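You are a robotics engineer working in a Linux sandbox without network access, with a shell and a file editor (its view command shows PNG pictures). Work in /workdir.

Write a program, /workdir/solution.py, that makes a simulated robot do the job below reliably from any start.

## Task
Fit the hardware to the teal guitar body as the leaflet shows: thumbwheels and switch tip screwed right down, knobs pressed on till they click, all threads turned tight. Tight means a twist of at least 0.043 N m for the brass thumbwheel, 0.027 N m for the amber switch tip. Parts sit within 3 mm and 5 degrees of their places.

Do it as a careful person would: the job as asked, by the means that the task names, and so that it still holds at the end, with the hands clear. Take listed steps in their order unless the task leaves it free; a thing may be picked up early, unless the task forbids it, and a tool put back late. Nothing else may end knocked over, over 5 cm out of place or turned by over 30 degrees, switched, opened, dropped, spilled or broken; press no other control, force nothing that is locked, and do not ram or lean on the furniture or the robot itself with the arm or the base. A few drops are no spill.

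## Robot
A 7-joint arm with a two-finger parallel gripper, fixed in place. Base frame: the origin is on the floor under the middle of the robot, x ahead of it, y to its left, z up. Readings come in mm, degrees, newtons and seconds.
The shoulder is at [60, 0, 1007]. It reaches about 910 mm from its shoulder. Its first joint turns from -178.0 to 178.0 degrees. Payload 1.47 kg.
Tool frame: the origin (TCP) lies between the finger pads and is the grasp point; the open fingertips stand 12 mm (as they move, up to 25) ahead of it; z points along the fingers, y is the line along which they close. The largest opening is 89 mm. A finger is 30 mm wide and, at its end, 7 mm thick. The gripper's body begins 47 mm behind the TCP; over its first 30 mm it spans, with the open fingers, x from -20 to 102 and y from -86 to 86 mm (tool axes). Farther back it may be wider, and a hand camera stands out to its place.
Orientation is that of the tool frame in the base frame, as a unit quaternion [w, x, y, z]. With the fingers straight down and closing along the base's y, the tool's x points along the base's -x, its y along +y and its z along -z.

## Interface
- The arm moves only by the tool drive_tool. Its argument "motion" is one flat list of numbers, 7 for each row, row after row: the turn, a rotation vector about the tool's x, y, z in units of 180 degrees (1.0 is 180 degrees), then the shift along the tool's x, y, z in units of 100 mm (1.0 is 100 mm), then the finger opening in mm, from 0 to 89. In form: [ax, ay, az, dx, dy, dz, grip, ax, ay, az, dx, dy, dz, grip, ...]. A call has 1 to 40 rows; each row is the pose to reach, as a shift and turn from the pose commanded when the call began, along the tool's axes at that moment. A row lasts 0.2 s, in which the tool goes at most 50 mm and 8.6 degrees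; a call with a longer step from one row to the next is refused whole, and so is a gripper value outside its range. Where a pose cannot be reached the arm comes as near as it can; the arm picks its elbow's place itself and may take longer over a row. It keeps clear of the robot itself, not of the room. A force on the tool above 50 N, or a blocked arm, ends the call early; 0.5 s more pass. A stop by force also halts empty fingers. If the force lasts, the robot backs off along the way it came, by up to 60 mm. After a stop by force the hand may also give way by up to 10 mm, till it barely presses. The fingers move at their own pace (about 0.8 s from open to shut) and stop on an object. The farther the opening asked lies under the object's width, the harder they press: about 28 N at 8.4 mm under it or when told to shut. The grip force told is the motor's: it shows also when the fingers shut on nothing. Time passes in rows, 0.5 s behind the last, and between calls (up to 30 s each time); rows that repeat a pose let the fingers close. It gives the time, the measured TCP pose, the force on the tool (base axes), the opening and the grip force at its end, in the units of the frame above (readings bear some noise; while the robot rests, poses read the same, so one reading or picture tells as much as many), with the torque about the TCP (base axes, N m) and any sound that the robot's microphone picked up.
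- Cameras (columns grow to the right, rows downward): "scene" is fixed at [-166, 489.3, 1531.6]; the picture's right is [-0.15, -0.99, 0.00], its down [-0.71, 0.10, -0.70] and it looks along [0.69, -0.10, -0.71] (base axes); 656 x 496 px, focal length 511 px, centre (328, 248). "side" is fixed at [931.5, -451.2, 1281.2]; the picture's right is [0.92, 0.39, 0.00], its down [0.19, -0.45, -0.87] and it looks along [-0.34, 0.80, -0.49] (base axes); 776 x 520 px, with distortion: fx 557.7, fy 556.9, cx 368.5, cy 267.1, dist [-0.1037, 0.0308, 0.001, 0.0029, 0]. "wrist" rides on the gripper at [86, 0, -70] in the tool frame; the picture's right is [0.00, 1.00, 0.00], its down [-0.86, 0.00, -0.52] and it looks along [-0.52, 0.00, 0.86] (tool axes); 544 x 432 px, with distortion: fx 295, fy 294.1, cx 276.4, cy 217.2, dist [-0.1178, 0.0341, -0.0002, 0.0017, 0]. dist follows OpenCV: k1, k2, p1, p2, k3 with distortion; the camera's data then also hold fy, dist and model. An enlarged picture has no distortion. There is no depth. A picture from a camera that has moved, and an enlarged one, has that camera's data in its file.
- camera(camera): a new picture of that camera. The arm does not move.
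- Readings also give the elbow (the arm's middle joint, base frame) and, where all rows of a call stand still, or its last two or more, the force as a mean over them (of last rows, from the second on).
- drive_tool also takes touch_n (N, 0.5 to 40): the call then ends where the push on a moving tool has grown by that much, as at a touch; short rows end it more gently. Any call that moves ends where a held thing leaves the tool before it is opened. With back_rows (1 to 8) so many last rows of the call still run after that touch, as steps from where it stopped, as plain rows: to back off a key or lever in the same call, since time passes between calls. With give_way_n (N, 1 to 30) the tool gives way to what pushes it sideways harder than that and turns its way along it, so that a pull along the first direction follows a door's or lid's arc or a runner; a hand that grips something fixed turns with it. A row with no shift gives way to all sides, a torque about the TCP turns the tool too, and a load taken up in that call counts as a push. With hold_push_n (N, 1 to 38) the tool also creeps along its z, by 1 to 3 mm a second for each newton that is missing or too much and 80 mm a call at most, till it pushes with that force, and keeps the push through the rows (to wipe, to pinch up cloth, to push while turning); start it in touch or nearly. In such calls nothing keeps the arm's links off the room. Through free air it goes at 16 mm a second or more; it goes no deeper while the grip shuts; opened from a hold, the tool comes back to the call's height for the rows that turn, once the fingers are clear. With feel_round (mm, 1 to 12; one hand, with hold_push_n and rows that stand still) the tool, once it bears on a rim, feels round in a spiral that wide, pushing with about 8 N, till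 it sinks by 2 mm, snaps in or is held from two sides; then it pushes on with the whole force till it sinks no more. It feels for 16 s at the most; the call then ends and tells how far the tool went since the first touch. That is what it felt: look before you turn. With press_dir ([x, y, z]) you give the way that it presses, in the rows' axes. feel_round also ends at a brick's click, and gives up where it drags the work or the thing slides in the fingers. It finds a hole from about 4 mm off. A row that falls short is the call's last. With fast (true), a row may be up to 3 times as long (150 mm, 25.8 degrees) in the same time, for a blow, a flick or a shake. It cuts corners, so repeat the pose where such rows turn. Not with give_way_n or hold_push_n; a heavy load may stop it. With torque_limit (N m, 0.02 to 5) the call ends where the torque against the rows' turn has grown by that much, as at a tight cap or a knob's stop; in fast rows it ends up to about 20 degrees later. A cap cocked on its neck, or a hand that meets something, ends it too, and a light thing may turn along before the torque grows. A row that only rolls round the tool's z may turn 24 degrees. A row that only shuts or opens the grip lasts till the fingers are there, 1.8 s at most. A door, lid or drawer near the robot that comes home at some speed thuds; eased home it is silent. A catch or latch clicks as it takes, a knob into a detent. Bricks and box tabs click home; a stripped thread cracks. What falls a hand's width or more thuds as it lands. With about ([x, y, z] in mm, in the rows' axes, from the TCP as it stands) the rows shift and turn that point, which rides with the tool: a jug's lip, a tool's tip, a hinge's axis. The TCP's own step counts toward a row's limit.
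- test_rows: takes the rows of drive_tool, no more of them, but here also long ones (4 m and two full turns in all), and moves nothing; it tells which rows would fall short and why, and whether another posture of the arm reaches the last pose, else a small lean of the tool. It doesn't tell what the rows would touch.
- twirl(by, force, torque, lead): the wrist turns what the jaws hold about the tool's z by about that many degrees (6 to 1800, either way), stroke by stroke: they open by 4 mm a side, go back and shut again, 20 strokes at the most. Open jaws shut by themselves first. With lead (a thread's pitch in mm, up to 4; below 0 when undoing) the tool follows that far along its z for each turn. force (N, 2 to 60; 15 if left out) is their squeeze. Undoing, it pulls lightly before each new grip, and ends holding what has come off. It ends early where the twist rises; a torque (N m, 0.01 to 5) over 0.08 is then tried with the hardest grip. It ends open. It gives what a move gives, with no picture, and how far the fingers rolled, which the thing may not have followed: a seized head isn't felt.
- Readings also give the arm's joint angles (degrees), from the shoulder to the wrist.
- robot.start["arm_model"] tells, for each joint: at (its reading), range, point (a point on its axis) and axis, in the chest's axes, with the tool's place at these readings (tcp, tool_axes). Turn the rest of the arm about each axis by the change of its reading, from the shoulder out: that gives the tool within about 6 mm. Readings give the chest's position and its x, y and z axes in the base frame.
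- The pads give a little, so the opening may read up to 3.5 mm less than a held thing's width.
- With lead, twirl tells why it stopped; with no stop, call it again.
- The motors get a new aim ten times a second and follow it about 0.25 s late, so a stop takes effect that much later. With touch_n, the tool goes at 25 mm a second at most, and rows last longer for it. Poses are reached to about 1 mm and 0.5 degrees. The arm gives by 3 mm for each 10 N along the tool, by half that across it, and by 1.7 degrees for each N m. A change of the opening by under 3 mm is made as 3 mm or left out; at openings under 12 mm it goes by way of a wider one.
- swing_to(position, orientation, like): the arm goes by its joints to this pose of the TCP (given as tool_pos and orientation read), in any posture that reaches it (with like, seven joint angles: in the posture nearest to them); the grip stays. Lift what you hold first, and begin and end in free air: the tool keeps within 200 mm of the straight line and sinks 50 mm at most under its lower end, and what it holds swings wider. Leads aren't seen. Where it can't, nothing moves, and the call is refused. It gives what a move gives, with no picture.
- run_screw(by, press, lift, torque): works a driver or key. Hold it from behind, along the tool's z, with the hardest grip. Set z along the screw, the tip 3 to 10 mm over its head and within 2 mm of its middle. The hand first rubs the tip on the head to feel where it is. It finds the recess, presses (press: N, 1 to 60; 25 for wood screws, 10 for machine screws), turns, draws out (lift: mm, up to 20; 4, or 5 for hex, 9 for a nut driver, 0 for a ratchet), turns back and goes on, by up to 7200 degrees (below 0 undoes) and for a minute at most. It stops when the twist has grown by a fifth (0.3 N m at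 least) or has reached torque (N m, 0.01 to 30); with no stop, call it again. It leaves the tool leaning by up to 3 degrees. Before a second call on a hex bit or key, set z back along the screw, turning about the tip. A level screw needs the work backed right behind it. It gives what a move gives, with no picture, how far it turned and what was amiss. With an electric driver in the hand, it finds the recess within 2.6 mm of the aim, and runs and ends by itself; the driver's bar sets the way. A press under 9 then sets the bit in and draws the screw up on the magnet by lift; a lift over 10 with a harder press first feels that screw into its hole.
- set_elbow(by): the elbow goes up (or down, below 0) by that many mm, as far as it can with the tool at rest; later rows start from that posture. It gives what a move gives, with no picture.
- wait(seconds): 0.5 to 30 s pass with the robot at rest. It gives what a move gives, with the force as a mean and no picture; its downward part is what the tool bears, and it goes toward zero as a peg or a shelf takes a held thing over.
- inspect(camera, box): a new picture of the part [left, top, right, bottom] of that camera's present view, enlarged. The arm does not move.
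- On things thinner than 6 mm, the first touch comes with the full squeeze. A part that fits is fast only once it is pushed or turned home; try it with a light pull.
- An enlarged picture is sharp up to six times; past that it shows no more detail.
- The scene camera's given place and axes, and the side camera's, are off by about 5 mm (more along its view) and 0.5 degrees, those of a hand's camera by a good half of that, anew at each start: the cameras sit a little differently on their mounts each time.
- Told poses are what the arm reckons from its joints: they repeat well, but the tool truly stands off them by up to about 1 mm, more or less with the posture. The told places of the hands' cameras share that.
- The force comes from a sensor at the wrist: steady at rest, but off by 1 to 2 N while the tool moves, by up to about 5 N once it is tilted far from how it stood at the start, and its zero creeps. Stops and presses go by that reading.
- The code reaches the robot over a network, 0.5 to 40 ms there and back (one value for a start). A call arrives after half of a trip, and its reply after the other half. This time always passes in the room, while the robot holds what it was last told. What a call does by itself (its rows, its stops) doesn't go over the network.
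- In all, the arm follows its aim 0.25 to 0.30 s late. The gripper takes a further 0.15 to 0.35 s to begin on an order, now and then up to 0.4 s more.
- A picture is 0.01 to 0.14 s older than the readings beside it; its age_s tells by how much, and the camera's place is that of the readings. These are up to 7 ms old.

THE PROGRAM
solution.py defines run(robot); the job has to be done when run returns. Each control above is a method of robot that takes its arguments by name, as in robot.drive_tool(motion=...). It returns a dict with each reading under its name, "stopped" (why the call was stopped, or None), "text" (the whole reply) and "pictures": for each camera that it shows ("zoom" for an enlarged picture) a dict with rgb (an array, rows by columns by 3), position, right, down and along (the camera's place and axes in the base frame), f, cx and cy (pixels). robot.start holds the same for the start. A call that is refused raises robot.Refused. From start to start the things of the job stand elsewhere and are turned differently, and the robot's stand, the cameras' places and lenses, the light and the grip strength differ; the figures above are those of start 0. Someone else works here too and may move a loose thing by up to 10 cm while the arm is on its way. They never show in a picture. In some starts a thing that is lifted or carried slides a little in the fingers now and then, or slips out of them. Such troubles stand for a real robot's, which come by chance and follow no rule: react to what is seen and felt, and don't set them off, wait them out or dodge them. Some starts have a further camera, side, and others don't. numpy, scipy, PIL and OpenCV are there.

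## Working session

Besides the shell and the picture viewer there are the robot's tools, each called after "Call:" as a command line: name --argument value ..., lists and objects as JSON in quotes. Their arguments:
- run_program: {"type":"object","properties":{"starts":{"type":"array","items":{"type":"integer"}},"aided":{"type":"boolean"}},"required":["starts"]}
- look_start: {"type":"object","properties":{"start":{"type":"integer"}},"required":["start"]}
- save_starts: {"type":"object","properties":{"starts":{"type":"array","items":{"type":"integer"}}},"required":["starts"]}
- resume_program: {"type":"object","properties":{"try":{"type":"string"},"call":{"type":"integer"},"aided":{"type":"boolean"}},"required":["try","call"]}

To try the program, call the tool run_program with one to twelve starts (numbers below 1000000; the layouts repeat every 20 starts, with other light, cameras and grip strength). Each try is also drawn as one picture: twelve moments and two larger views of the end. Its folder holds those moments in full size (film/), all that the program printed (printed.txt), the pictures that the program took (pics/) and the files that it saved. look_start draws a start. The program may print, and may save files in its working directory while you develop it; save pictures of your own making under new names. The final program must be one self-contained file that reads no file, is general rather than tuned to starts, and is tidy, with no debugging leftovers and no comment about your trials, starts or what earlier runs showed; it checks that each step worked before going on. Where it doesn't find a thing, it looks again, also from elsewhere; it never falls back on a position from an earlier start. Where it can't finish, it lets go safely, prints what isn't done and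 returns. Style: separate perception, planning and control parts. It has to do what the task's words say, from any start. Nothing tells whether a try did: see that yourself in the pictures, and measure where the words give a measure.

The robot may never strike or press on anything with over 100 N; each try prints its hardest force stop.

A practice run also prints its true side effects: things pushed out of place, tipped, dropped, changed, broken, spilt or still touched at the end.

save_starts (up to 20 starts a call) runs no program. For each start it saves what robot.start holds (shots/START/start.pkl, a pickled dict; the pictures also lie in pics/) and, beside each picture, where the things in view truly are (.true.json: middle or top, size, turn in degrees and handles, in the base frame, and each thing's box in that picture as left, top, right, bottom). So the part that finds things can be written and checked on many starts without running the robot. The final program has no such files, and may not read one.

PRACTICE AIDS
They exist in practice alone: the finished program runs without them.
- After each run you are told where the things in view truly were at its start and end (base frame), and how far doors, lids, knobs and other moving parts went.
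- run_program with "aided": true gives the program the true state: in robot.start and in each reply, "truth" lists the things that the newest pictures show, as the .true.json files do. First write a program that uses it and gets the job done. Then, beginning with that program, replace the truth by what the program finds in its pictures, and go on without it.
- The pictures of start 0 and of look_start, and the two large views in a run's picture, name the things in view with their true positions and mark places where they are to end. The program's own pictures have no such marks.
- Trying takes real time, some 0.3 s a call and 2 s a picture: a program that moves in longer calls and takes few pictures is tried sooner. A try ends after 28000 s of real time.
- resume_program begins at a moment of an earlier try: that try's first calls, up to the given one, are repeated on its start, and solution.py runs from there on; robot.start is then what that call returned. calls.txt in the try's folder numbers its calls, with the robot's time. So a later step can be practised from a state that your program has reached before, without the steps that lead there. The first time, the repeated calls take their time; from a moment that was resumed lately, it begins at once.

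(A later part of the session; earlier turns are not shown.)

```bash
cd /workdir; ls; wc -l src/*.py dev/*.py; cat src/a_geometry.py
```

```text
__pycache__
dev
pics
runs
shots
solution.py
src
start0
view
  272 src/a_geometry.py
  182 src/b_perception.py
   59 src/c_planning.py
  116 src/d_control.py
    6 dev/a.py
   78 dev/base.py
   36 dev/e0.py
   25 dev/e1.py
   33 dev/g1.py
   57 dev/g2.py
   92 dev/geo.py
   37 dev/harness.py
   15 dev/k.py
   16 dev/lib.py
   13 dev/mont.py
   18 dev/t1.py
   15 dev/t2.py
   22 dev/t3.py
   13 dev/tile.py
   21 dev/tr.py
   28 dev/vis0.py
 1154 total
"""Fits the hardware to the guitar body in the order of the leaflet.

Lengths are in mm, angles in degrees, and poses are 4 x 4 matrices in the base
frame. The file has five parts: geometry, perception, planning, control, the job.
"""
import itertools
from dataclasses import dataclass, field
from functools import cached_property, lru_cache

import cv2
import numpy as np
from scipy.ndimage import gaussian_filter1d
from scipy.spatial import ConvexHull
from scipy.spatial.transform import Rotation


# =============================================================================
# Geometry: poses, and the shapes of the guitar, its hardware and the hand
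# =============================================================================

def shift(x=0.0, y=0.0, z=0.0):
    pose = np.eye(4)
    pose[:3, 3] = x, y, z
    return pose


def turn(x=0.0, y=0.0, z=0.0):
    """The pose that turns by this rotation vector."""
    pose = np.eye(4)
    pose[:3, :3] = Rotation.from_rotvec([x, y, z], degrees=True).as_matrix()
    return pose


def step_pose(step):
    """The pose for six numbers: a shift, then a rotation vector."""
    return shift(*step[:3]) @ turn(*step[3:])


def pose_step(pose):
    return np.r_[pose[:3, 3], Rotation.from_matrix(pose[:3, :3]).as_rotvec(degrees=True)]


def inverse(pose):
    back = np.eye(4)
    back[:3, :3] = pose[:3, :3].T
    back[:3, 3] = -pose[:3, :3].T @ pose[:3, 3]
    return back


def apply(pose, points):
    return np.asarray(points, float) @ pose[:3, :3].T + pose[:3, 3]


def unit(vectors):
    return vectors / (np.linalg.norm(vectors, axis=-1, keepdims=True) + 1e-12)


def wrap(angle, period=360.0):
    return (angle + period / 2) % period - period / 2


def heading(vector):
    return float(np.degrees(np.arctan2(vector[1], vector[0])))


def tilt(pose):
    """The angle between the pose's z axis and straight up."""
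    return float(np.degrees(np.arccos(np.clip(pose[2, 2], -1, 1))))


def box_corners(xs, ys, zs):
    return np.array(list(itertools.product(xs, ys, zs)), float)


def circle_points(radius, z, centre=(0, 0), count=48):
    angle = np.linspace(0, 2 * np.pi, count, endpoint=False)
    return np.c_[centre[0] + radius * np.cos(angle), centre[1] + radius * np.sin(angle),
                 np.full(count, float(z))]


def rectangle_points(half_x, half_y, z, centre=(0, 0)):
    signs = np.array([(-1, -1), (1, -1), (1, 1), (-1, 1)])
    return np.c_[signs * (half_x, half_y) + centre, np.full(4, float(z))]


def turned_points(profile, centre=(0, 0)):
    """Points of the solid that a profile of (radius, z) pairs sweeps about z."""
    return np.vstack([circle_points(radius, z, centre, 40) for radius, z in profile])


def resample(corners, spacing, least=12):
    """Evenly spaced points of a closed polygon, with its direction at each."""
    sides = np.roll(corners, -1, axis=0) - corners
    lengths = np.linalg.norm(sides, axis=1)
    ends = np.cumsum(lengths)
    count = max(least, int(ends[-1] / spacing))
    along = (np.arange(count) + 0.5) * ends[-1] / count
    side = np.searchsorted(ends, along)
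    directions = unit(sides[side])
    return corners[side] + directions * (along - ends[side] + lengths[side])[:, None], directions


class Solid:
    """The convex hull of some points."""

    def __init__(self, points):
        hull = ConvexHull(points)
        self.points = hull.points[hull.vertices]
        self.planes = np.unique(np.round(hull.equations, 5), axis=0)
        self.centre = (self.points.min(0) + self.points.max(0)) / 2
        self.radius = np.linalg.norm(self.points - self.centre, axis=1).max()

    def silhouette(self, eye, spacing):
        along = unit(self.centre - eye)
        across = unit(np.cross(along, np.eye(3)[np.argmin(abs(along))]))
        rays = self.points - eye
        flat = np.c_[rays @ across, rays @ np.cross(along, across)] / (rays @ along)[:, None]
        order = cv2.convexHull((flat * 1000).astype(np.float32), returnPoints=False)
        return resample(self.points[order.ravel()], spacing)

    def hides(self, points, eye, margin):
        """Which points the solid, grown by the margin, hides from the eye."""
        rays = eye - points
        miss = np.linalg.norm(np.cross(self.centre - points, unit(rays)), axis=1)
        hidden = miss < self.radius + 2 * abs(margin)
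        if hidden.any():
            height = points[hidden] @ self.planes[:, :3].T + self.planes[:, 3] - margin
            slope = rays[hidden] @ self.planes[:, :3].T
            cross = -height / np.where(abs(slope) < 1e-9, 1e-9, slope)
            enter = np.where(slope <= -1e-9, cross, 0).max(1).clip(0)
            hidden[hidden] = enter < np.where(slope > -1e-9, cross, 1).min(1).clip(None, 1)
        return hidden

    def distance(self, points):
        """A lower bound of each point's distance; below zero inside."""
        return (points @ self.planes[:, :3].T + self.planes[:, 3]).max(1)


class Shape:
    """A rigid thing as it shows in pictures: creases, and solids with silhouettes."""

    def __init__(self, creases=(), rounded=(), solids=(), spacing=1.5):
        samples = [resample(np.asarray(crease, float), spacing) for crease in creases]
        self.points = np.vstack([s[0] for s in samples] + [np.zeros((0, 3))])
        self.directions = np.vstack([s[1] for s in samples] + [np.zeros((0, 3))])
        self.rounded = [Solid(points) for points in rounded]
        self.solids = self.rounded + [Solid(points) for points in solids]
        self.spacing = spacing

    def hides(self, points, eye, margin):
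        hidden = np.zeros(len(points), bool)
        for solid in self.solids:
            hidden |= solid.hides(points, eye, margin)
        return hidden

    def distance(self, points):
        return np.min([solid.distance(points) for solid in self.solids], axis=0)

    def contour(self, eye):
        """The edge points seen from the eye, and the edges' directions there."""
        outlines = [solid.silhouette(eye, self.spacing) for solid in self.rounded]
        points = np.vstack([self.points] + [o[0] for o in outlines])
        directions = np.vstack([self.directions] + [o[1] for o in outlines])
        seen = ~self.hides(points, eye, -0.15)
        return points[seen], directions[seen]


def box_creases(half_x, half_y, height):
    """Top and bottom rims, and the four upright edges."""
    foot, top = rectangle_points(half_x, half_y, 0), rectangle_points(half_x, half_y, height)
    uprights = [np.array([a, b]) for a, b in zip(foot, top)] if height > 9 else []
    return [foot, top] + uprights


def bar_shape(half_x, half_y, height, holes, hole_radius, studs=()):
    creases = box_creases(half_x, half_y, height)
    creases += [circle_points(hole_radius, height, (0, y)) for y in holes]
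    block = box_corners((-half_x, half_x), (-half_y, half_y), (0, height))
    return Shape(creases, rounded=studs, solids=[block])


def pickup_shape():
    ball = 2 * unit(box_corners(*[np.linspace(-1, 1, 6)] * 3))
    cover = (box_corners((-17, 17), (-33, 33), (2, 24))[:, None] + ball).reshape(-1, 3)
    poles = [circle_points(2.4, 26.3, (x, y)) for x in (-9, 9) for y in range(-25, 26, 10)]
    return Shape(poles, rounded=[cover])


def ring_shape():
    walls = [box_corners((s * 19.75, s * 23.5), (-46, 46), (0, 7.4)) for s in (-1, 1)]
    walls += [box_corners((-23.5, 23.5), (s * 35.75, s * 46), (0, 7.4)) for s in (-1, 1)]
    return Shape(box_creases(23.4, 45.9, 7.4) + box_creases(19.75, 35.75, 7.4), solids=walls)


def dome(radius, base, height):
    return [(radius * np.cos(a), base + height * np.sin(a)) for a in np.linspace(0, 1.5, 8)]


# The guitar's frame lies on its top, in the middle of the bridge pickup's cavity,
# with x toward the neck.
BODY_HEIGHT = 42.0
BOARD_HEIGHT = 8.0
CAVITIES = ((0, 0), (85, 0))
BRIDGE_POSTS = ((-52, 37), (-52, -37))
TAIL_STUDS = ((-102, 41), (-102, -41))
POT_SHAFTS = ((-80, -105), (-130, -105))
SWITCH_POST = (-30, -105)
FLANK = [(-200, 0), (-199, 30), (-195, 62), (-188, 89), (-174, 115), (-151, 140), (-120, 158),
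         (-90, 162), (-60, 159), (-30, 150), (2, 136), (34, 115), (47, 111), (61, 111),
         (76, 113), (138, 134), (155, 136)]
HORNS = [(184, 133), (214, 122), (227, 105), (221, 94), (188, 80), (166, 58), (166, 46),
         (184, 29), (184, -29), (164, -52), (170, -78), (186, -94), (190, -104), (186, -119),
         (170, -133)]
OUTLINE = np.array(FLANK + HORNS + [(x, -y) for x, y in FLANK[:0:-1]], float)


def guitar_shape():
    creases, rounded, solids = [], [], []
    for centre in CAVITIES:
        creases.append(rectangle_points(19.85, 35.85, -1.2, centre))
        rims = [rectangle_points(19.85 + out, 35.85 + out, z, centre)
                for out, z in ((0, -16), (0, -1.2), (1.2, 0), (9, 0))]
        solids += [np.vstack([rim[[k - 1, k]] for rim in rims]) for k in range(4)]
    for centre in BRIDGE_POSTS:
        creases.append(circle_points(5, 4, centre))
        rounded.append(turned_points([(2, 4), (2, 23), (0.6, 24)], centre))
    for centre in TAIL_STUDS:
        creases += [circle_points(r, z, centre) for r, z in ((7, 3), (3.45, 19.4), (2, 21))]
        solids.append(turned_points([(3.45, 3), (3.45, 19.4), (2, 21)], centre))
    for centre in POT_SHAFTS:
        creases += [circle_points(r, z, centre) for r, z in ((4.5, 2.8), (3, 15.9), (2, 17))]
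        solids.append(turned_points([(3, 3), (3, 15.9), (2, 17)], centre))
    creases += [circle_points(r, z, SWITCH_POST) for r, z in ((4.5, 2.8), (3, 8), (1, 18))]
    rounded.append(turned_points([(2, 8), (2, 16.7), (1, 18)], SWITCH_POST))
    solids.append(turned_points([(3, 3), (3, 8)], SWITCH_POST))
    return Shape(creases, rounded, solids)


GUITAR = guitar_shape()
PICKUP = pickup_shape()
RING = ring_shape()
BRIDGE = bar_shape(6.9, 43.9, 10.7, (-37, 37), 2.8,
                   [box_corners((-2, 2), (y - 3.8, y + 3.8), (10.7, 14.2))
                    for y in 10.4 * (np.arange(6) - 2.5)])
TAILPIECE = bar_shape(8.9, 50.9, 12.9, (-41, 41), 4.3)
PLATE = bar_shape(16, 70, 3, (-50, 0, 50), 5.25)
WHEEL = Shape([circle_points(10, 5), circle_points(2.2, 5)],
              [turned_points([(10, 0), (10, 5)])], spacing=1.0)
KNOB = Shape([], [turned_points([(9.8, 0), (9.8, 14)] + dome(9.6, 15, 3.9))], spacing=1.0)
TIP = Shape([], [turned_points([(6, 0)] + dome(6, 13.2, 6.1))], spacing=0.7)


def fingertip_reach(opening):
    """How far the fingertips stand ahead of the TCP; they swing on 55 mm links."""
    return float(np.sqrt(55 ** 2 - (opening / 2 - 9) ** 2) - 30)


def hand_blocks(opening):
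    """The hand as boxes in the tool frame: pads, finger backs, links, body, camera."""
    tip, half = fingertip_reach(opening), opening / 2
    blocks = [((-38, 38), (-52, 52), (-175, -47)), ((60, 104), (-22, 22), (-100, -55))]
    for s in (-1, 1):
        blocks += [((-15, 15), (s * half, s * (half + 7)), (tip - 42, tip)),
                   ((-8, 8), (s * half, s * (half + 13)), (tip - 42, tip - 7)),
                   ((-15, 15), (s * half, s * (half + 42)), (-90, tip - 40))]
    return blocks


@lru_cache(maxsize=None)
def hand_shape(opening):
    """The parts of the hand that can hide things from its camera."""
    return Shape(solids=[box_corners(*block) for block in hand_blocks(opening)[2:]])
```

```bash
cd /workdir; cat src/b_perception.py src/c_planning.py src/d_control.py
```

```text
# =============================================================================
# Perception
# =============================================================================

def edge_field(image, faint):
    """For each pixel, the doubled direction of its colour edge; near zero where there is none."""
    smooth = cv2.GaussianBlur(image, (0, 0), 0.8)
    across, down = (cv2.Sobel(smooth, cv2.CV_32F, *order, scale=1 / 8) for order in ((1, 0), (0, 1)))
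    xx, yy, xy = (across * across).sum(2), (down * down).sum(2), (across * down).sum(2)
    return np.dstack([xx - yy, 2 * xy]) / (xx + yy + (2.5 * faint) ** 2)[:, :, None]


def doubled(normals):
    return np.c_[normals[:, 0] ** 2 - normals[:, 1] ** 2, 2 * normals[:, 0] * normals[:, 1]]


class View:
    """An enlarged (so undistorted) picture and the camera that took it."""

    def __init__(self, picture, mount_error=None, blockers=()):
        self.image = np.asarray(picture['rgb'], np.float32)
        self.size = np.array(self.image.shape[1::-1])
        self.focal = float(picture['f'])
        self.centre = np.array([picture['cx'], picture['cy']]) - 0.5
        axes = np.array([picture['right'], picture['down'], picture['along']], float).T
        self.told = shift(*picture['position'])
        self.told[:3, :3] = Rotation.from_matrix(axes).as_matrix()
        self.pose = self.told if mount_error is None else self.told @ mount_error
        self.blockers = list(blockers)
        grain = cv2.Laplacian(self.image[:, :, 1], cv2.CV_32F)
        self.faint = 1.5 + 0.3 * float(np.median(abs(grain)))

    def pixels(self, local):
        """Pixels of points that are given in the camera's frame."""
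        return self.focal * local[..., :2] / np.maximum(local[..., 2:], 1.0) + self.centre

    def project(self, points):
        return self.pixels(apply(inverse(self.pose), points))

    def shows(self, points):
        """Which points lie in the picture, and behind none of its blockers."""
        pixels = self.project(points)
        seen = ((pixels > 4) & (pixels < self.size - 5)).all(1)
        for shape, pose in self.blockers:
            back = inverse(pose)
            seen[seen] = ~shape.hides(apply(back, points[seen]), apply(back, self.pose[:3, 3]), 0.7)
        return seen

    def sample(self, pixels):
        pixels = pixels.astype(np.float32)
        return cv2.remap(self.image, pixels[..., 0], pixels[..., 1], cv2.INTER_LINEAR,
                         borderMode=cv2.BORDER_REPLICATE)

    @cached_property
    def edge_field(self):
        return edge_field(self.image, self.faint)

    def edge_offsets(self, pixels, normals, reach):
        """How far along each normal the likeliest edge lies, and whether there is one."""
        steps = np.arange(-np.ceil(reach) - 3, np.ceil(reach) + 3.1, 0.5)
        line = pixels[:, None] + steps[:, None] * normals[:, None]
        sideways = (normals[:, ::-1] * (-1, 1))[:, None]
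        strips = [self.sample(line + k * sideways) for k in (-1.5, -0.5, 0.5, 1.5)]
        profile = gaussian_filter1d(np.mean(strips, axis=0), 2.0, axis=1, order=1)
        slope = 2 * np.linalg.norm(profile, axis=2)
        askew = gaussian_filter1d(strips[3] - strips[0], 2.0, axis=1)
        aligned = np.linalg.norm(askew, axis=2) / 3 < 0.6 * slope
        peak = np.zeros_like(aligned)
        peak[:, 1:-1] = (slope[:, 1:-1] > slope[:, :-2]) & (slope[:, 1:-1] >= slope[:, 2:])
        peak &= aligned & (abs(steps) <= reach) & (slope > self.faint)
        merit = peak * np.sqrt(slope) * np.exp(-(steps / reach) ** 2)
        rows, best = np.arange(len(pixels)), merit.argmax(1).clip(1, len(steps) - 2)
        before, top, after = (slope[rows, best + k] for k in (-1, 0, 1))
        fine = 0.25 * (before - after) / np.minimum(before - 2 * top + after, -1e-6)
        return steps[best] + fine.clip(-0.25, 0.25), merit.max(1) > 0


@dataclass
class Edges:
    """The edge points of a shape in one view, matched with the picture's edges."""
    view: View
    points: np.ndarray      # in the shape's frame
    normals: np.ndarray     # in the picture
    targets: np.ndarray     # pixels where the edges were found
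    found: np.ndarray
    scale: float            # pixels for a mm

    def misfit(self, pose):
        pixels = self.view.project(apply(pose, self.points))
        return ((self.targets - pixels) * self.normals).sum(1)

    def slopes(self, pose):
        """How the edges move with a step of the shape, and with one of the camera."""
        to_camera = inverse(self.view.pose) @ pose
        local = apply(to_camera, self.points)
        depth = local[:, 2:]
        pull = self.view.focal / depth * np.c_[
            self.normals, -(self.normals * local[:, :2] / depth).sum(1)]
        own = pull @ to_camera[:3, :3]
        return np.c_[own, np.radians(np.cross(self.points, own)),
                     -pull, -np.radians(np.cross(local, pull))]


def visible_contour(shape, pose, view):
    """The shape's edge points that the view shows, their pixels and their normals there."""
    points, directions = shape.contour(apply(inverse(pose), view.pose[:3, 3]))
    seen = view.shows(apply(pose, points))
    points, directions = points[seen], directions[seen]
    pixels = view.project(apply(pose, points))
    along = unit(view.project(apply(pose, points + 0.1 * directions)) - pixels)
    return points, pixels, along[:, ::-1] * (-1, 1)


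def match_edges(shape, pose, view, reach):
    points, pixels, normals = visible_contour(shape, pose, view)
    if len(points) < 6:
        return None
    scale = view.focal / np.median(apply(inverse(view.pose) @ pose, points)[:, 2])
    offsets, found = view.edge_offsets(pixels, normals, max(1.5, reach * scale))
    return Edges(view, points, normals, pixels + offsets[:, None] * normals, found, scale)


def match_shifted(shape, pose, view, reach):
    """Matches the whole contour at once, at the shift in the picture that suits it best."""
    points, pixels, normals = visible_contour(shape, pose, view)
    if len(points) < 6:
        return None
    scale = view.focal / np.median(apply(inverse(view.pose) @ pose, points)[:, 2])
    stride = max(1.0, reach * scale / 12)
    steps = np.arange(-12, 13) * stride
    shifts = np.array([s for s in itertools.product(steps, steps) if np.hypot(*s) <= reach * scale])
    places = (pixels + shifts[:, None]).astype(np.float32)
    edges = cv2.remap(cv2.GaussianBlur(view.edge_field, (0, 0), stride),
                      places[..., 0], places[..., 1], cv2.INTER_LINEAR)
    merit = (edges * doubled(normals)).sum((1, 2))
    merit *= 1 - 0.15 * (shifts ** 2).sum(1) / (reach * scale) ** 2
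    return Edges(view, points, normals, pixels + shifts[merit.argmax()],
                 np.ones(len(points), bool), scale)


@dataclass
class Fit:
    pose: np.ndarray
    score: float    # the share of the visible edge points that lie on an edge
    count: int      # how many edge points were visible


def fit_shape(shape, guess, views, doubt, search=0.0, reaches=(1.5, 1.0, 0.6, 0.4), mount_doubt=None):
    """Moves the shape from the guess till its edges lie on those of the pictures.

    doubt tells how far off the guess may be, for a shift along and a turn about
    each of the shape's axes. With mount_doubt the views' common mount error is
    fitted too, and the views' poses are updated.
    """
    pose = guess
    count = 6 if mount_doubt is None else 12
    stiffness = np.r_[doubt, mount_doubt or ()] ** -2.0
    rounds = [(match_shifted, search)] * bool(search) + [(match_edges, reach) for reach in reaches]
    for matcher, reach in rounds:
        matches = [m for m in (matcher(shape, pose, view, reach) for view in views) if m]
        if not matches:
            return Fit(guess, 0.0, 0)
        for _ in range(4):
            strayed = np.r_[pose_step(inverse(guess) @ pose),
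                            pose_step(inverse(views[0].told) @ views[0].pose)][:count]
            normal, pull = np.diag(stiffness), -stiffness * strayed
            for match in matches:
                misfit, slopes = match.misfit(pose), match.slopes(pose)[:, :count]
                spread = max(0.4, reach * match.scale / 3)
                noise = 1.0 + 0.3 * match.scale
                weights = match.found / (1 + (misfit / spread) ** 2) / noise ** 2
                normal += slopes.T @ (slopes * weights[:, None])
                pull += slopes.T @ (misfit * weights)
            step = np.linalg.solve(normal, pull)
            pose = pose @ step_pose(step[:6])
            if mount_doubt:
                for view in views:
                    view.pose = view.pose @ step_pose(step[6:])
    hits = np.concatenate([m.found & (abs(m.misfit(pose)) < 0.5 + 0.2 * m.scale) for m in matches])
    return Fit(pose, float(hits.mean()), len(hits))


# =============================================================================
# Planning
# =============================================================================

def tool_pose(position, yaw, pitch=0.0):
    """Fingers down, the camera's side toward yaw, and the fingers leaning that way by pitch."""
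    return shift(*position) @ turn(z=yaw) @ turn(x=180) @ turn(y=pitch)


class Kinematics:
    """The arm's joints, from the model that the robot tells."""

    def __init__(self, start):
        model = start['arm_model']
        chest = shift(*start['chest position'])
        chest[:3, :3] = np.array(start['chest axes']).T
        self.zero = np.array(model['at'])
        self.low, self.high = np.array(model['range']).T
        self.points = apply(chest, model['point'])
        self.axes = unit(np.array(model['axis']) @ chest[:3, :3].T)
        self.tool = chest @ shift(*model['tcp'])
        self.tool[:3, :3] = Rotation.from_matrix(
            chest[:3, :3] @ np.array(model['tool_axes']).T).as_matrix()
        self.shoulder = self.points[0]

    def forward(self, joints):
        """The tool's pose, and a point and the direction of each joint's axis."""
        turns = Rotation.from_rotvec(self.axes * (joints - self.zero)[:, None], degrees=True)
        pose, points, axes = np.eye(4), [], []
        for point, axis, matrix in zip(self.points, self.axes, turns.as_matrix()):
            points.append(apply(pose, point))
            axes.append(pose[:3, :3] @ axis)
            link = shift(*(point - matrix @ point))
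            link[:3, :3] = matrix
            pose = pose @ link
        return pose @ self.tool, np.array(points), np.array(axes)

    def bearing(self, position):
        return heading(np.asarray(position) - self.shoulder)

    def solve(self, target):
        """Joint angles, elbow up and well inside their ranges, or None."""
        bearing = self.bearing(target[:3, 3])
        roll = wrap(bearing - heading(np.cross(target[:3, 1], (0, 0, -1))))
        joints = np.array([bearing, 20, 0, 80, 0, 70, roll], float)
        low, high = self.low + 8, self.high - 8
        low[3] = 32
        for _ in range(40):
            pose, points, axes = self.forward(joints)
            error = np.r_[(target - pose)[:3, 3] / 300,
                          Rotation.from_matrix(target[:3, :3] @ pose[:3, :3].T).as_rotvec()]
            if np.linalg.norm(error) < 1e-3:
                return joints
            slopes = np.vstack([np.cross(axes, pose[:3, 3] - points).T / 300, axes.T])
            step = np.degrees(slopes.T @ np.linalg.solve(slopes @ slopes.T + 1e-3 * np.eye(6), error))
            joints = np.clip(joints + step * min(1, 20 / abs(step).max()), low, high)
        return None


# =============================================================================
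# Control
# =============================================================================

def reading_pose(reply):
    w, x, y, z = reply['orientation']
    pose = shift(*reply['tool_pos'])
    pose[:3, :3] = Rotation.from_quat([x, y, z, w]).as_matrix()
    return pose


def between(start, end, share):
    """The pose on the straight way from start to end."""
    pose = start @ turn(*share * pose_step(inverse(start) @ end)[3:])
    pose[:3, 3] = start[:3, 3] + share * (end - start)[:3, 3]
    return pose


class Arm:
    """Moves the tool by poses in the base frame and keeps the latest readings."""

    def __init__(self, robot):
        self.robot = robot
        self.read(robot.start)
        self.aim = self.pose
        self.grip = min(89.0, self.opening)

    def read(self, reply):
        self.reply = reply
        self.pose = reading_pose(reply)
        self.joints = np.array(reply['joint angles'])
        self.force = np.array(reply['force'])
        self.torque = np.array(reply['ft_torque'])
        self.opening = reply['gripper_width']
        self.squeeze = reply['finger_force']
        return reply

    def follow(self, poses, **options):
        """Sends the poses as rows. Returns whether the tool went the whole way."""
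        for first in range(0, len(poses), 40):
            steps = [pose_step(inverse(self.aim) @ pose) for pose in poses[first:first + 40]]
            motion = [float(n) for s in steps for n in (*s[3:] / 180, *s[:3] / 100, self.grip)]
            reply = self.read(self.robot.drive_tool(motion=motion, **options))
            self.aim = self.aim @ step_pose(steps[-1])
            miss = pose_step(inverse(self.aim) @ self.pose)
            if reply['stopped'] or np.linalg.norm(miss[:3]) > 4 or np.linalg.norm(miss[3:]) > 2:
                self.aim = self.pose
                return False
        return True

    def move(self, *targets, stride=40.0, rest=0, **options):
        """Goes straight from target to target, by at most stride in a row."""
        poses, start = [], self.aim
        for target in targets:
            step = pose_step(inverse(start) @ target)
            count = int(max(np.linalg.norm(step[:3]) / stride, np.linalg.norm(step[3:]) / 8)) + 1
            poses += [between(start, target, (k + 1) / count) for k in range(count)]
            start = target
        return self.follow(poses + [start] * rest, **options)

        self.grip = float(np.clip(opening, 0, 89))
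        self.follow([self.aim] * 3)

    def wait(self, seconds=0.5):
        self.read(self.robot.wait(seconds=seconds))

    def swing(self, target, joints):
        x, y, z, w = Rotation.from_matrix(target[:3, :3]).as_quat().tolist()
        self.read(self.robot.swing_to(position=target[:3, 3].tolist(), orientation=[w, x, y, z],
                                      like=joints.tolist()))
        self.aim = self.pose

    def settle(self, target, tolerance=0.35, tries=6):
        """Corrects the aim till the measured pose is level with the target, sideways."""
        for _ in range(tries):
            miss = (target - self.pose)[:3, 3]
            if np.hypot(*miss[:2]) < tolerance and abs(miss[2]) < 1.0:
                break
            self.move(between(self.aim, target @ inverse(self.pose) @ self.aim, 0.7), rest=1)


class Camera:
    """The hand's camera, with the error of its mount once that is known."""

    def __init__(self, arm):
        self.arm = arm
        picture = arm.robot.start['pictures']['wrist']
        self.wide = View(picture)
        self.told_mount = inverse(arm.pose) @ self.wide.told
        self.error = np.eye(4)

    @property
    def mount(self):
        return self.told_mount @ self.error

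    def look(self, points=None, blockers=()):
        """A picture that is enlarged as far as it still holds the points."""
        size = self.wide.size
        low, high = np.zeros(2), size
        if points is not None:
            pixels = self.wide.pixels(apply(inverse(self.arm.pose @ self.mount), points))
            pixels = pixels.clip(0, size)
            half = size / 2 * np.clip((np.ptp(pixels, axis=0) / size).max(), 1 / 6, 1)
            middle = np.clip((pixels.min(0) + pixels.max(0)) / 2, half, size - half)
            low, high = middle - half, middle + half
        reply = self.arm.robot.inspect(camera='wrist', box=[int(n) for n in (*low, *high)])
        hand = hand_shape(round(self.arm.opening)), self.arm.pose
        return View(reply['pictures']['zoom'], self.error, [hand, *blockers])

    def aimed(self, point, distance, yaw, pitch):
        """The tool's pose at which the point lies in the middle of the picture."""
        pose = tool_pose((0, 0, 0), yaw, pitch)
        return shift(*(point - apply(pose @ self.mount, (0, 0, distance)))) @ pose
```

```bash
cd /workdir; cat dev/mk.sh dev/harness.py dev/e0.py dev/e1.py dev/lib.py dev/tile.py dev/tr.py; ls runs runs/006_start4
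```

```text
#!/bin/bash
# usage: mk.sh dev files...   builds a development solution.py
cd /workdir; cat src/[a-z]_*.py dev/harness.py $(for f in "$@"; do echo dev/$f.py; done) > solution.py; python3 -m py_compile solution.py


# ---------------- development harness (not part of the final program)
import pickle, time, sys, os
np.set_printoptions(suppress=True,precision=2,linewidth=170)
SKIP=('time','tool_pos','orientation','force','ft_torque','gripper_width','finger_force','joint angles','elbow','chest position','chest axes')
class Spy:
    def __init__(s,robot): s.r=robot; s.start=robot.start; s.Refused=robot.Refused; s.n=0; s.truth=robot.start.get('truth')
    def __getattr__(s,name):
        def call(**kw):
            s.n+=1
            r=getattr(s.r,name)(**kw)
            if r.get('truth'): s.truth=r['truth']
            if 'tool_pos' in r:
                k={a:(b if a!='motion' else f'{len(b)//7}r g{b[-1]:.1f}') for a,b in kw.items() if a not in('position','orientation','like')}
                extra=[l for l in r['text'].split('\n') if l.split(':')[0] not in SKIP]
                print(f"   [{s.n}] {name[:5]} {' '.join(f'{a}={b}' if a!='motion' else b for a,b in k.items())} t{r['time']} p{r['tool_pos']} F{r['force']} T{r['ft_torque']} w{r['gripper_width']}/{r['finger_force']} q{np.round(r['joint angles']).astype(int).tolist()}".replace(', ',','),extra or '',r['stopped'] or '')
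            return r
        return call
def overlay(view,items):
    im=view.image[:,:,::-1].astype(np.uint8).copy()
    for shape,pose in items:
        m=match_edges(shape,pose,view,0.5)
        if m is None: continue
        ok=m.found&(abs(m.misfit(pose))<0.5+0.2*m.scale)
        for u,o in zip(view.project(apply(pose,m.points)),ok):
            cv2.circle(im,(int(u[0]*16),int(u[1]*16)),12,(255,0,255) if o else (255,255,0),-1,cv2.LINE_AA,4)
    return im
SHOWN=[0]
def show(tag,views,items):
    SHOWN[0]+=1
    cv2.imwrite(f'o{SHOWN[0]:03d}_{tag}.jpg',np.hstack([cv2.copyMakeBorder(overlay(v,items),0,520-v.size[1],0,0,0)[:max(u.size[1] for u in views)] for v in views]),[1,92])
def peek(robot,tag,point,half=45,cam='scene'):
    v=View(robot.start['pictures'][cam]); u=v.project(np.array(point,float)); h=half*v.focal/np.linalg.norm(v.pose[:3,3]-point)
    try: r=robot.inspect(camera=cam,box=[int(x) for x in (*(u-[1.3*h,h]),*(u+[1.3*h,h]))])
    except Exception as e: print('peek',e); return
    SHOWN[0]+=1; cv2.imwrite(f'o{SHOWN[0]:03d}_{tag}.jpg',r['pictures']['zoom']['rgb'][:,:,::-1],[1,92])

def raised(pose,dz): return shift(z=dz)@pose
class X:
    def __init__(s,robot):
        s.robot=Spy(robot); s.arm=Arm(s.robot); s.kin=Kinematics(robot.start); s.cam=Camera(s.arm); s.T=robot.start['truth']
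        b=s.T[0]; s.G=shift(*b['centre'][:2],782)@turn(z=b['yaw'])@shift(x=-13.5); s.yaw=b['yaw']
    def true(s,name,k=0):
        t=[t for t in s.T if name in t['name']][k]; return shift(*t['centre'][:2],t['foot_top_z'][0])@turn(z=t['yaw'])
    def travel(s,T,z=850):
        a=s.arm; z=max(z,min(a.aim[2,3],T[2,3]))
        a.move(raised(a.aim,max(0,z-a.aim[2,3])),raised(T,max(0,z-T[2,3])),T,rest=2)
    def calibrate(s):
        a,cam=s.arm,s.cam; c=apply(s.G,(-60,-30,0)); views=[]
        T=cam.aimed(c,260,s.yaw+90,15); a.swing(raised(T,60),s.kin.solve(raised(T,60)))
        pts=apply(s.G,box_corners((-140,25),(-115,50),(0,20)))
        for dy,p,d in ((0,25,260),(0,-10,200),(80,0,200),(150,0,200),(-70,0,200),(-140,0,200)):
            T=cam.aimed(c,d,s.yaw+90+dy,p)
            if dy==-70: a.move(cam.aimed(c,d,s.yaw+130,0))
            a.move(T,rest=2); views.append(cam.look(pts))
        f=fit_shape(GUITAR,s.G,views,[5,5,5,.1,.1,2],search=8,mount_doubt=(3,3,3,.3,.3,.3))
        cam.error=inverse(views[0].told)@views[0].pose; s.G=f.pose
        print('calib',pose_step(cam.error),pose_step(f.pose),f.score); show('cal',views[:3],[(GUITAR,s.G)]); show('cal',views[3:],[(GUITAR,s.G)])
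        a.move(cam.aimed(c,200,s.yaw+90,0))
    def measure(s,shape,guess,T,doubt=(3,3,.5,.5,.5,3),pad=6):
        s.travel(T); pts=np.vstack([q.points for q in shape.solids]); pts=box_corners(*zip(pts.min(0)-pad,pts.max(0)+pad))
        v=s.cam.look(apply(guess,pts)); f=fit_shape(shape,guess,[v],doubt,search=3)
        print('measure',pose_step(f.pose),pose_step(inverse(guess)@f.pose),round(f.score,2),f.count); show('m',[v],[(shape,f.pose)]); return f.pose
    def inhand(s,shape,H,doubt=(1,1,1,2,2,2),pad=4):
        pts=np.vstack([q.points for q in shape.solids]); pts=box_corners(*zip(pts.min(0)-pad,pts.max(0)+pad))
        guess=s.arm.pose@H
        v=s.cam.look(apply(guess,pts)); f=fit_shape(shape,guess,[v],doubt,search=2)
        N=inverse(s.arm.pose)@f.pose
        print('inhand',N[:3,3],pose_step(inverse(guess)@f.pose),round(f.score,2),f.count); show('h',[v],[(shape,f.pose)]); return N
    def reguitar(s,pts,blockers):
        v=s.cam.look(apply(s.G,pts),blockers); f=fit_shape(GUITAR,s.G,[v],[1,1,.2,.02,.02,.1],search=1.5,reaches=(.8,.5,.4))
        print('guitar',pose_step(inverse(s.G)@f.pose),round(f.score,2),f.count); show('g',[v],[(GUITAR,f.pose)]); return f.pose

def run(robot):
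    x=X(robot); a=x.arm; x.calibrate()
    W=x.true('thumbwheel',1); yaw=x.yaw+90
    a.set_grip(32)
    tip=fingertip_reach(20)
    W=x.measure(WHEEL,W,tool_pose(W[:3,3]+(0,0,tip+30),yaw))
    T=tool_pose(W[:3,3]+(0,0,tip-1.5),yaw)
    a.move(raised(T,8),rest=1); a.move(T,touch_n=4,rest=1); a.settle(T)
    H=inverse(a.pose)@W; print('H',H[:3,3])
    a.set_grip(14); a.wait(); peek(x.robot,'grip',W[:3,3])
    a.move(raised(a.aim,12),stride=4); 
    goal=x.G@shift(*BRIDGE_POSTS[1],24)
    x.travel(tool_pose(goal[:3,3]+(0,0,tip+10),yaw),z=860)
    H=x.inhand(WHEEL,H)
    G=x.reguitar(box_corners((-67,-37),(-52,-22),(0,30)),[(WHEEL,a.pose@H)])
    goal=G@shift(*BRIDGE_POSTS[1],24)
    T=tool_pose((0,0,0),yaw); T=shift(*(goal[:3,3]-apply(T,H[:3,3])))@T
    print('T',T[:3,3])
    a.move(raised(T,2),rest=1); a.settle(raised(T,2)); a.wait()
    a.move(raised(a.aim,-8),stride=1,touch_n=4); a.wait(); print('depth',a.pose[:3,3]-T[:3,3])
    peek(x.robot,'on',goal[:3,3])
    for k in range(3):
        a.read(x.robot.twirl(by=360,force=15,lead=0.7)); print('depth',a.pose[:3,3]-T[:3,3])
        peek(x.robot,'on',goal[:3,3])
import glob, pickle, sys, json, time, os
sys.path.insert(0,'/workdir/dev')
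for f in sorted(glob.glob('/workdir/src/[a-z]_*.py')): exec(compile(open(f).read(),f,'exec'))
from tile import tile
np.set_printoptions(suppress=True,precision=2,linewidth=160)
def load(run,name): return pickle.load(open(glob.glob(f'/workdir/runs/{run}*/{name}.pkl')[0],'rb'))
def overlay(view,items,zoom=1):
    im=view.image[:,:,::-1].astype(np.uint8).copy()
    if zoom!=1: im=cv2.resize(im,None,fx=zoom,fy=zoom,interpolation=cv2.INTER_CUBIC)
    for shape,pose in items:
        m=match_edges(shape,pose,view,0.5)
        if m is None: continue
        ok=m.found&(abs(m.misfit(pose))<0.5+0.2*m.scale)
        for u,o in zip((view.project(apply(pose,m.points))+.5)*zoom-.5,ok):
            cv2.circle(im,(int(u[0]*16),int(u[1]*16)),12,(255,0,255) if o else (255,255,0),-1,cv2.LINE_AA,4)
    return im
import sys, cv2, numpy as np
def tile(files,out,cols=3,scale=1.0):
    ims=[cv2.imread(f) if isinstance(f,str) else f for f in files]
    h=max(i.shape[0] for i in ims); w=max(i.shape[1] for i in ims)
    rows=(len(ims)+cols-1)//cols
    M=np.zeros((rows*h,cols*w,3),np.uint8)
    for k,i in enumerate(ims):
        M[k//cols*h:k//cols*h+i.shape[0],k%cols*w:k%cols*w+i.shape[1]]=i
        if isinstance(files[k],str): cv2.putText(M,files[k].split('/')[-1][:-4],(k%cols*w+4,k//cols*h+16),0,0.5,(0,255,255),1)
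    if scale!=1: M=cv2.resize(M,None,fx=scale,fy=scale,interpolation=cv2.INTER_AREA)
    cv2.imwrite(out,M)
if __name__=='__main__':
    tile(sys.argv[3:],'/workdir/view/t.png',int(sys.argv[1]),float(sys.argv[2]))
import json, numpy as np, glob
def truth(s):
    out={}
    for cam in ('scene','side','wrist'):
        t=json.load(open(f'/workdir/shots/{s}/pics/000_{cam}.true.json'))['things']
        for x in t:
            out[(x['name'],tuple(x['centre']))]=x
    return list(out.values())
if __name__=='__main__':
    rows={}
    for s in range(20):
        T=truth(s)
        b=[x for x in T if 'guitar' in x['name']][0]
        a=np.radians(b['yaw']); R=np.array([[np.cos(a),np.sin(a)],[-np.sin(a),np.cos(a)]])
        print(s,'body',b['centre'],b['yaw'],b['size'],b['foot_top_z'],len(T))
        for x in T:
            if x is b: continue
            l=R@(np.array(x['centre'][:2])-b['centre'][:2])
            r=np.hypot(x['centre'][0]-60,x['centre'][1])
            rows.setdefault(x['name'],[]).append(f"{s}:({l[0]:.0f},{l[1]:.0f},{x['centre'][2]-b['foot_top_z'][0]:.0f}) y{(x['yaw']-b['yaw']+180)%360-180:.0f} t{x['tilt']} r{r:.0f}")
    for k,v in rows.items(): print(k); print('  '+' | '.join(v))
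runs:
002_start0
003_start0
004_start4
005_start4
006_start4

runs/006_start4:
calls.txt
film
film.png
o001_cal.jpg
o002_cal.jpg
o003_m.jpg
o004_grip.jpg
o005_h.jpg
o006_g.jpg
o007_on.jpg
o008_on.jpg
o009_on.jpg
o010_on.jpg
pics
printed.txt
solution.py
```

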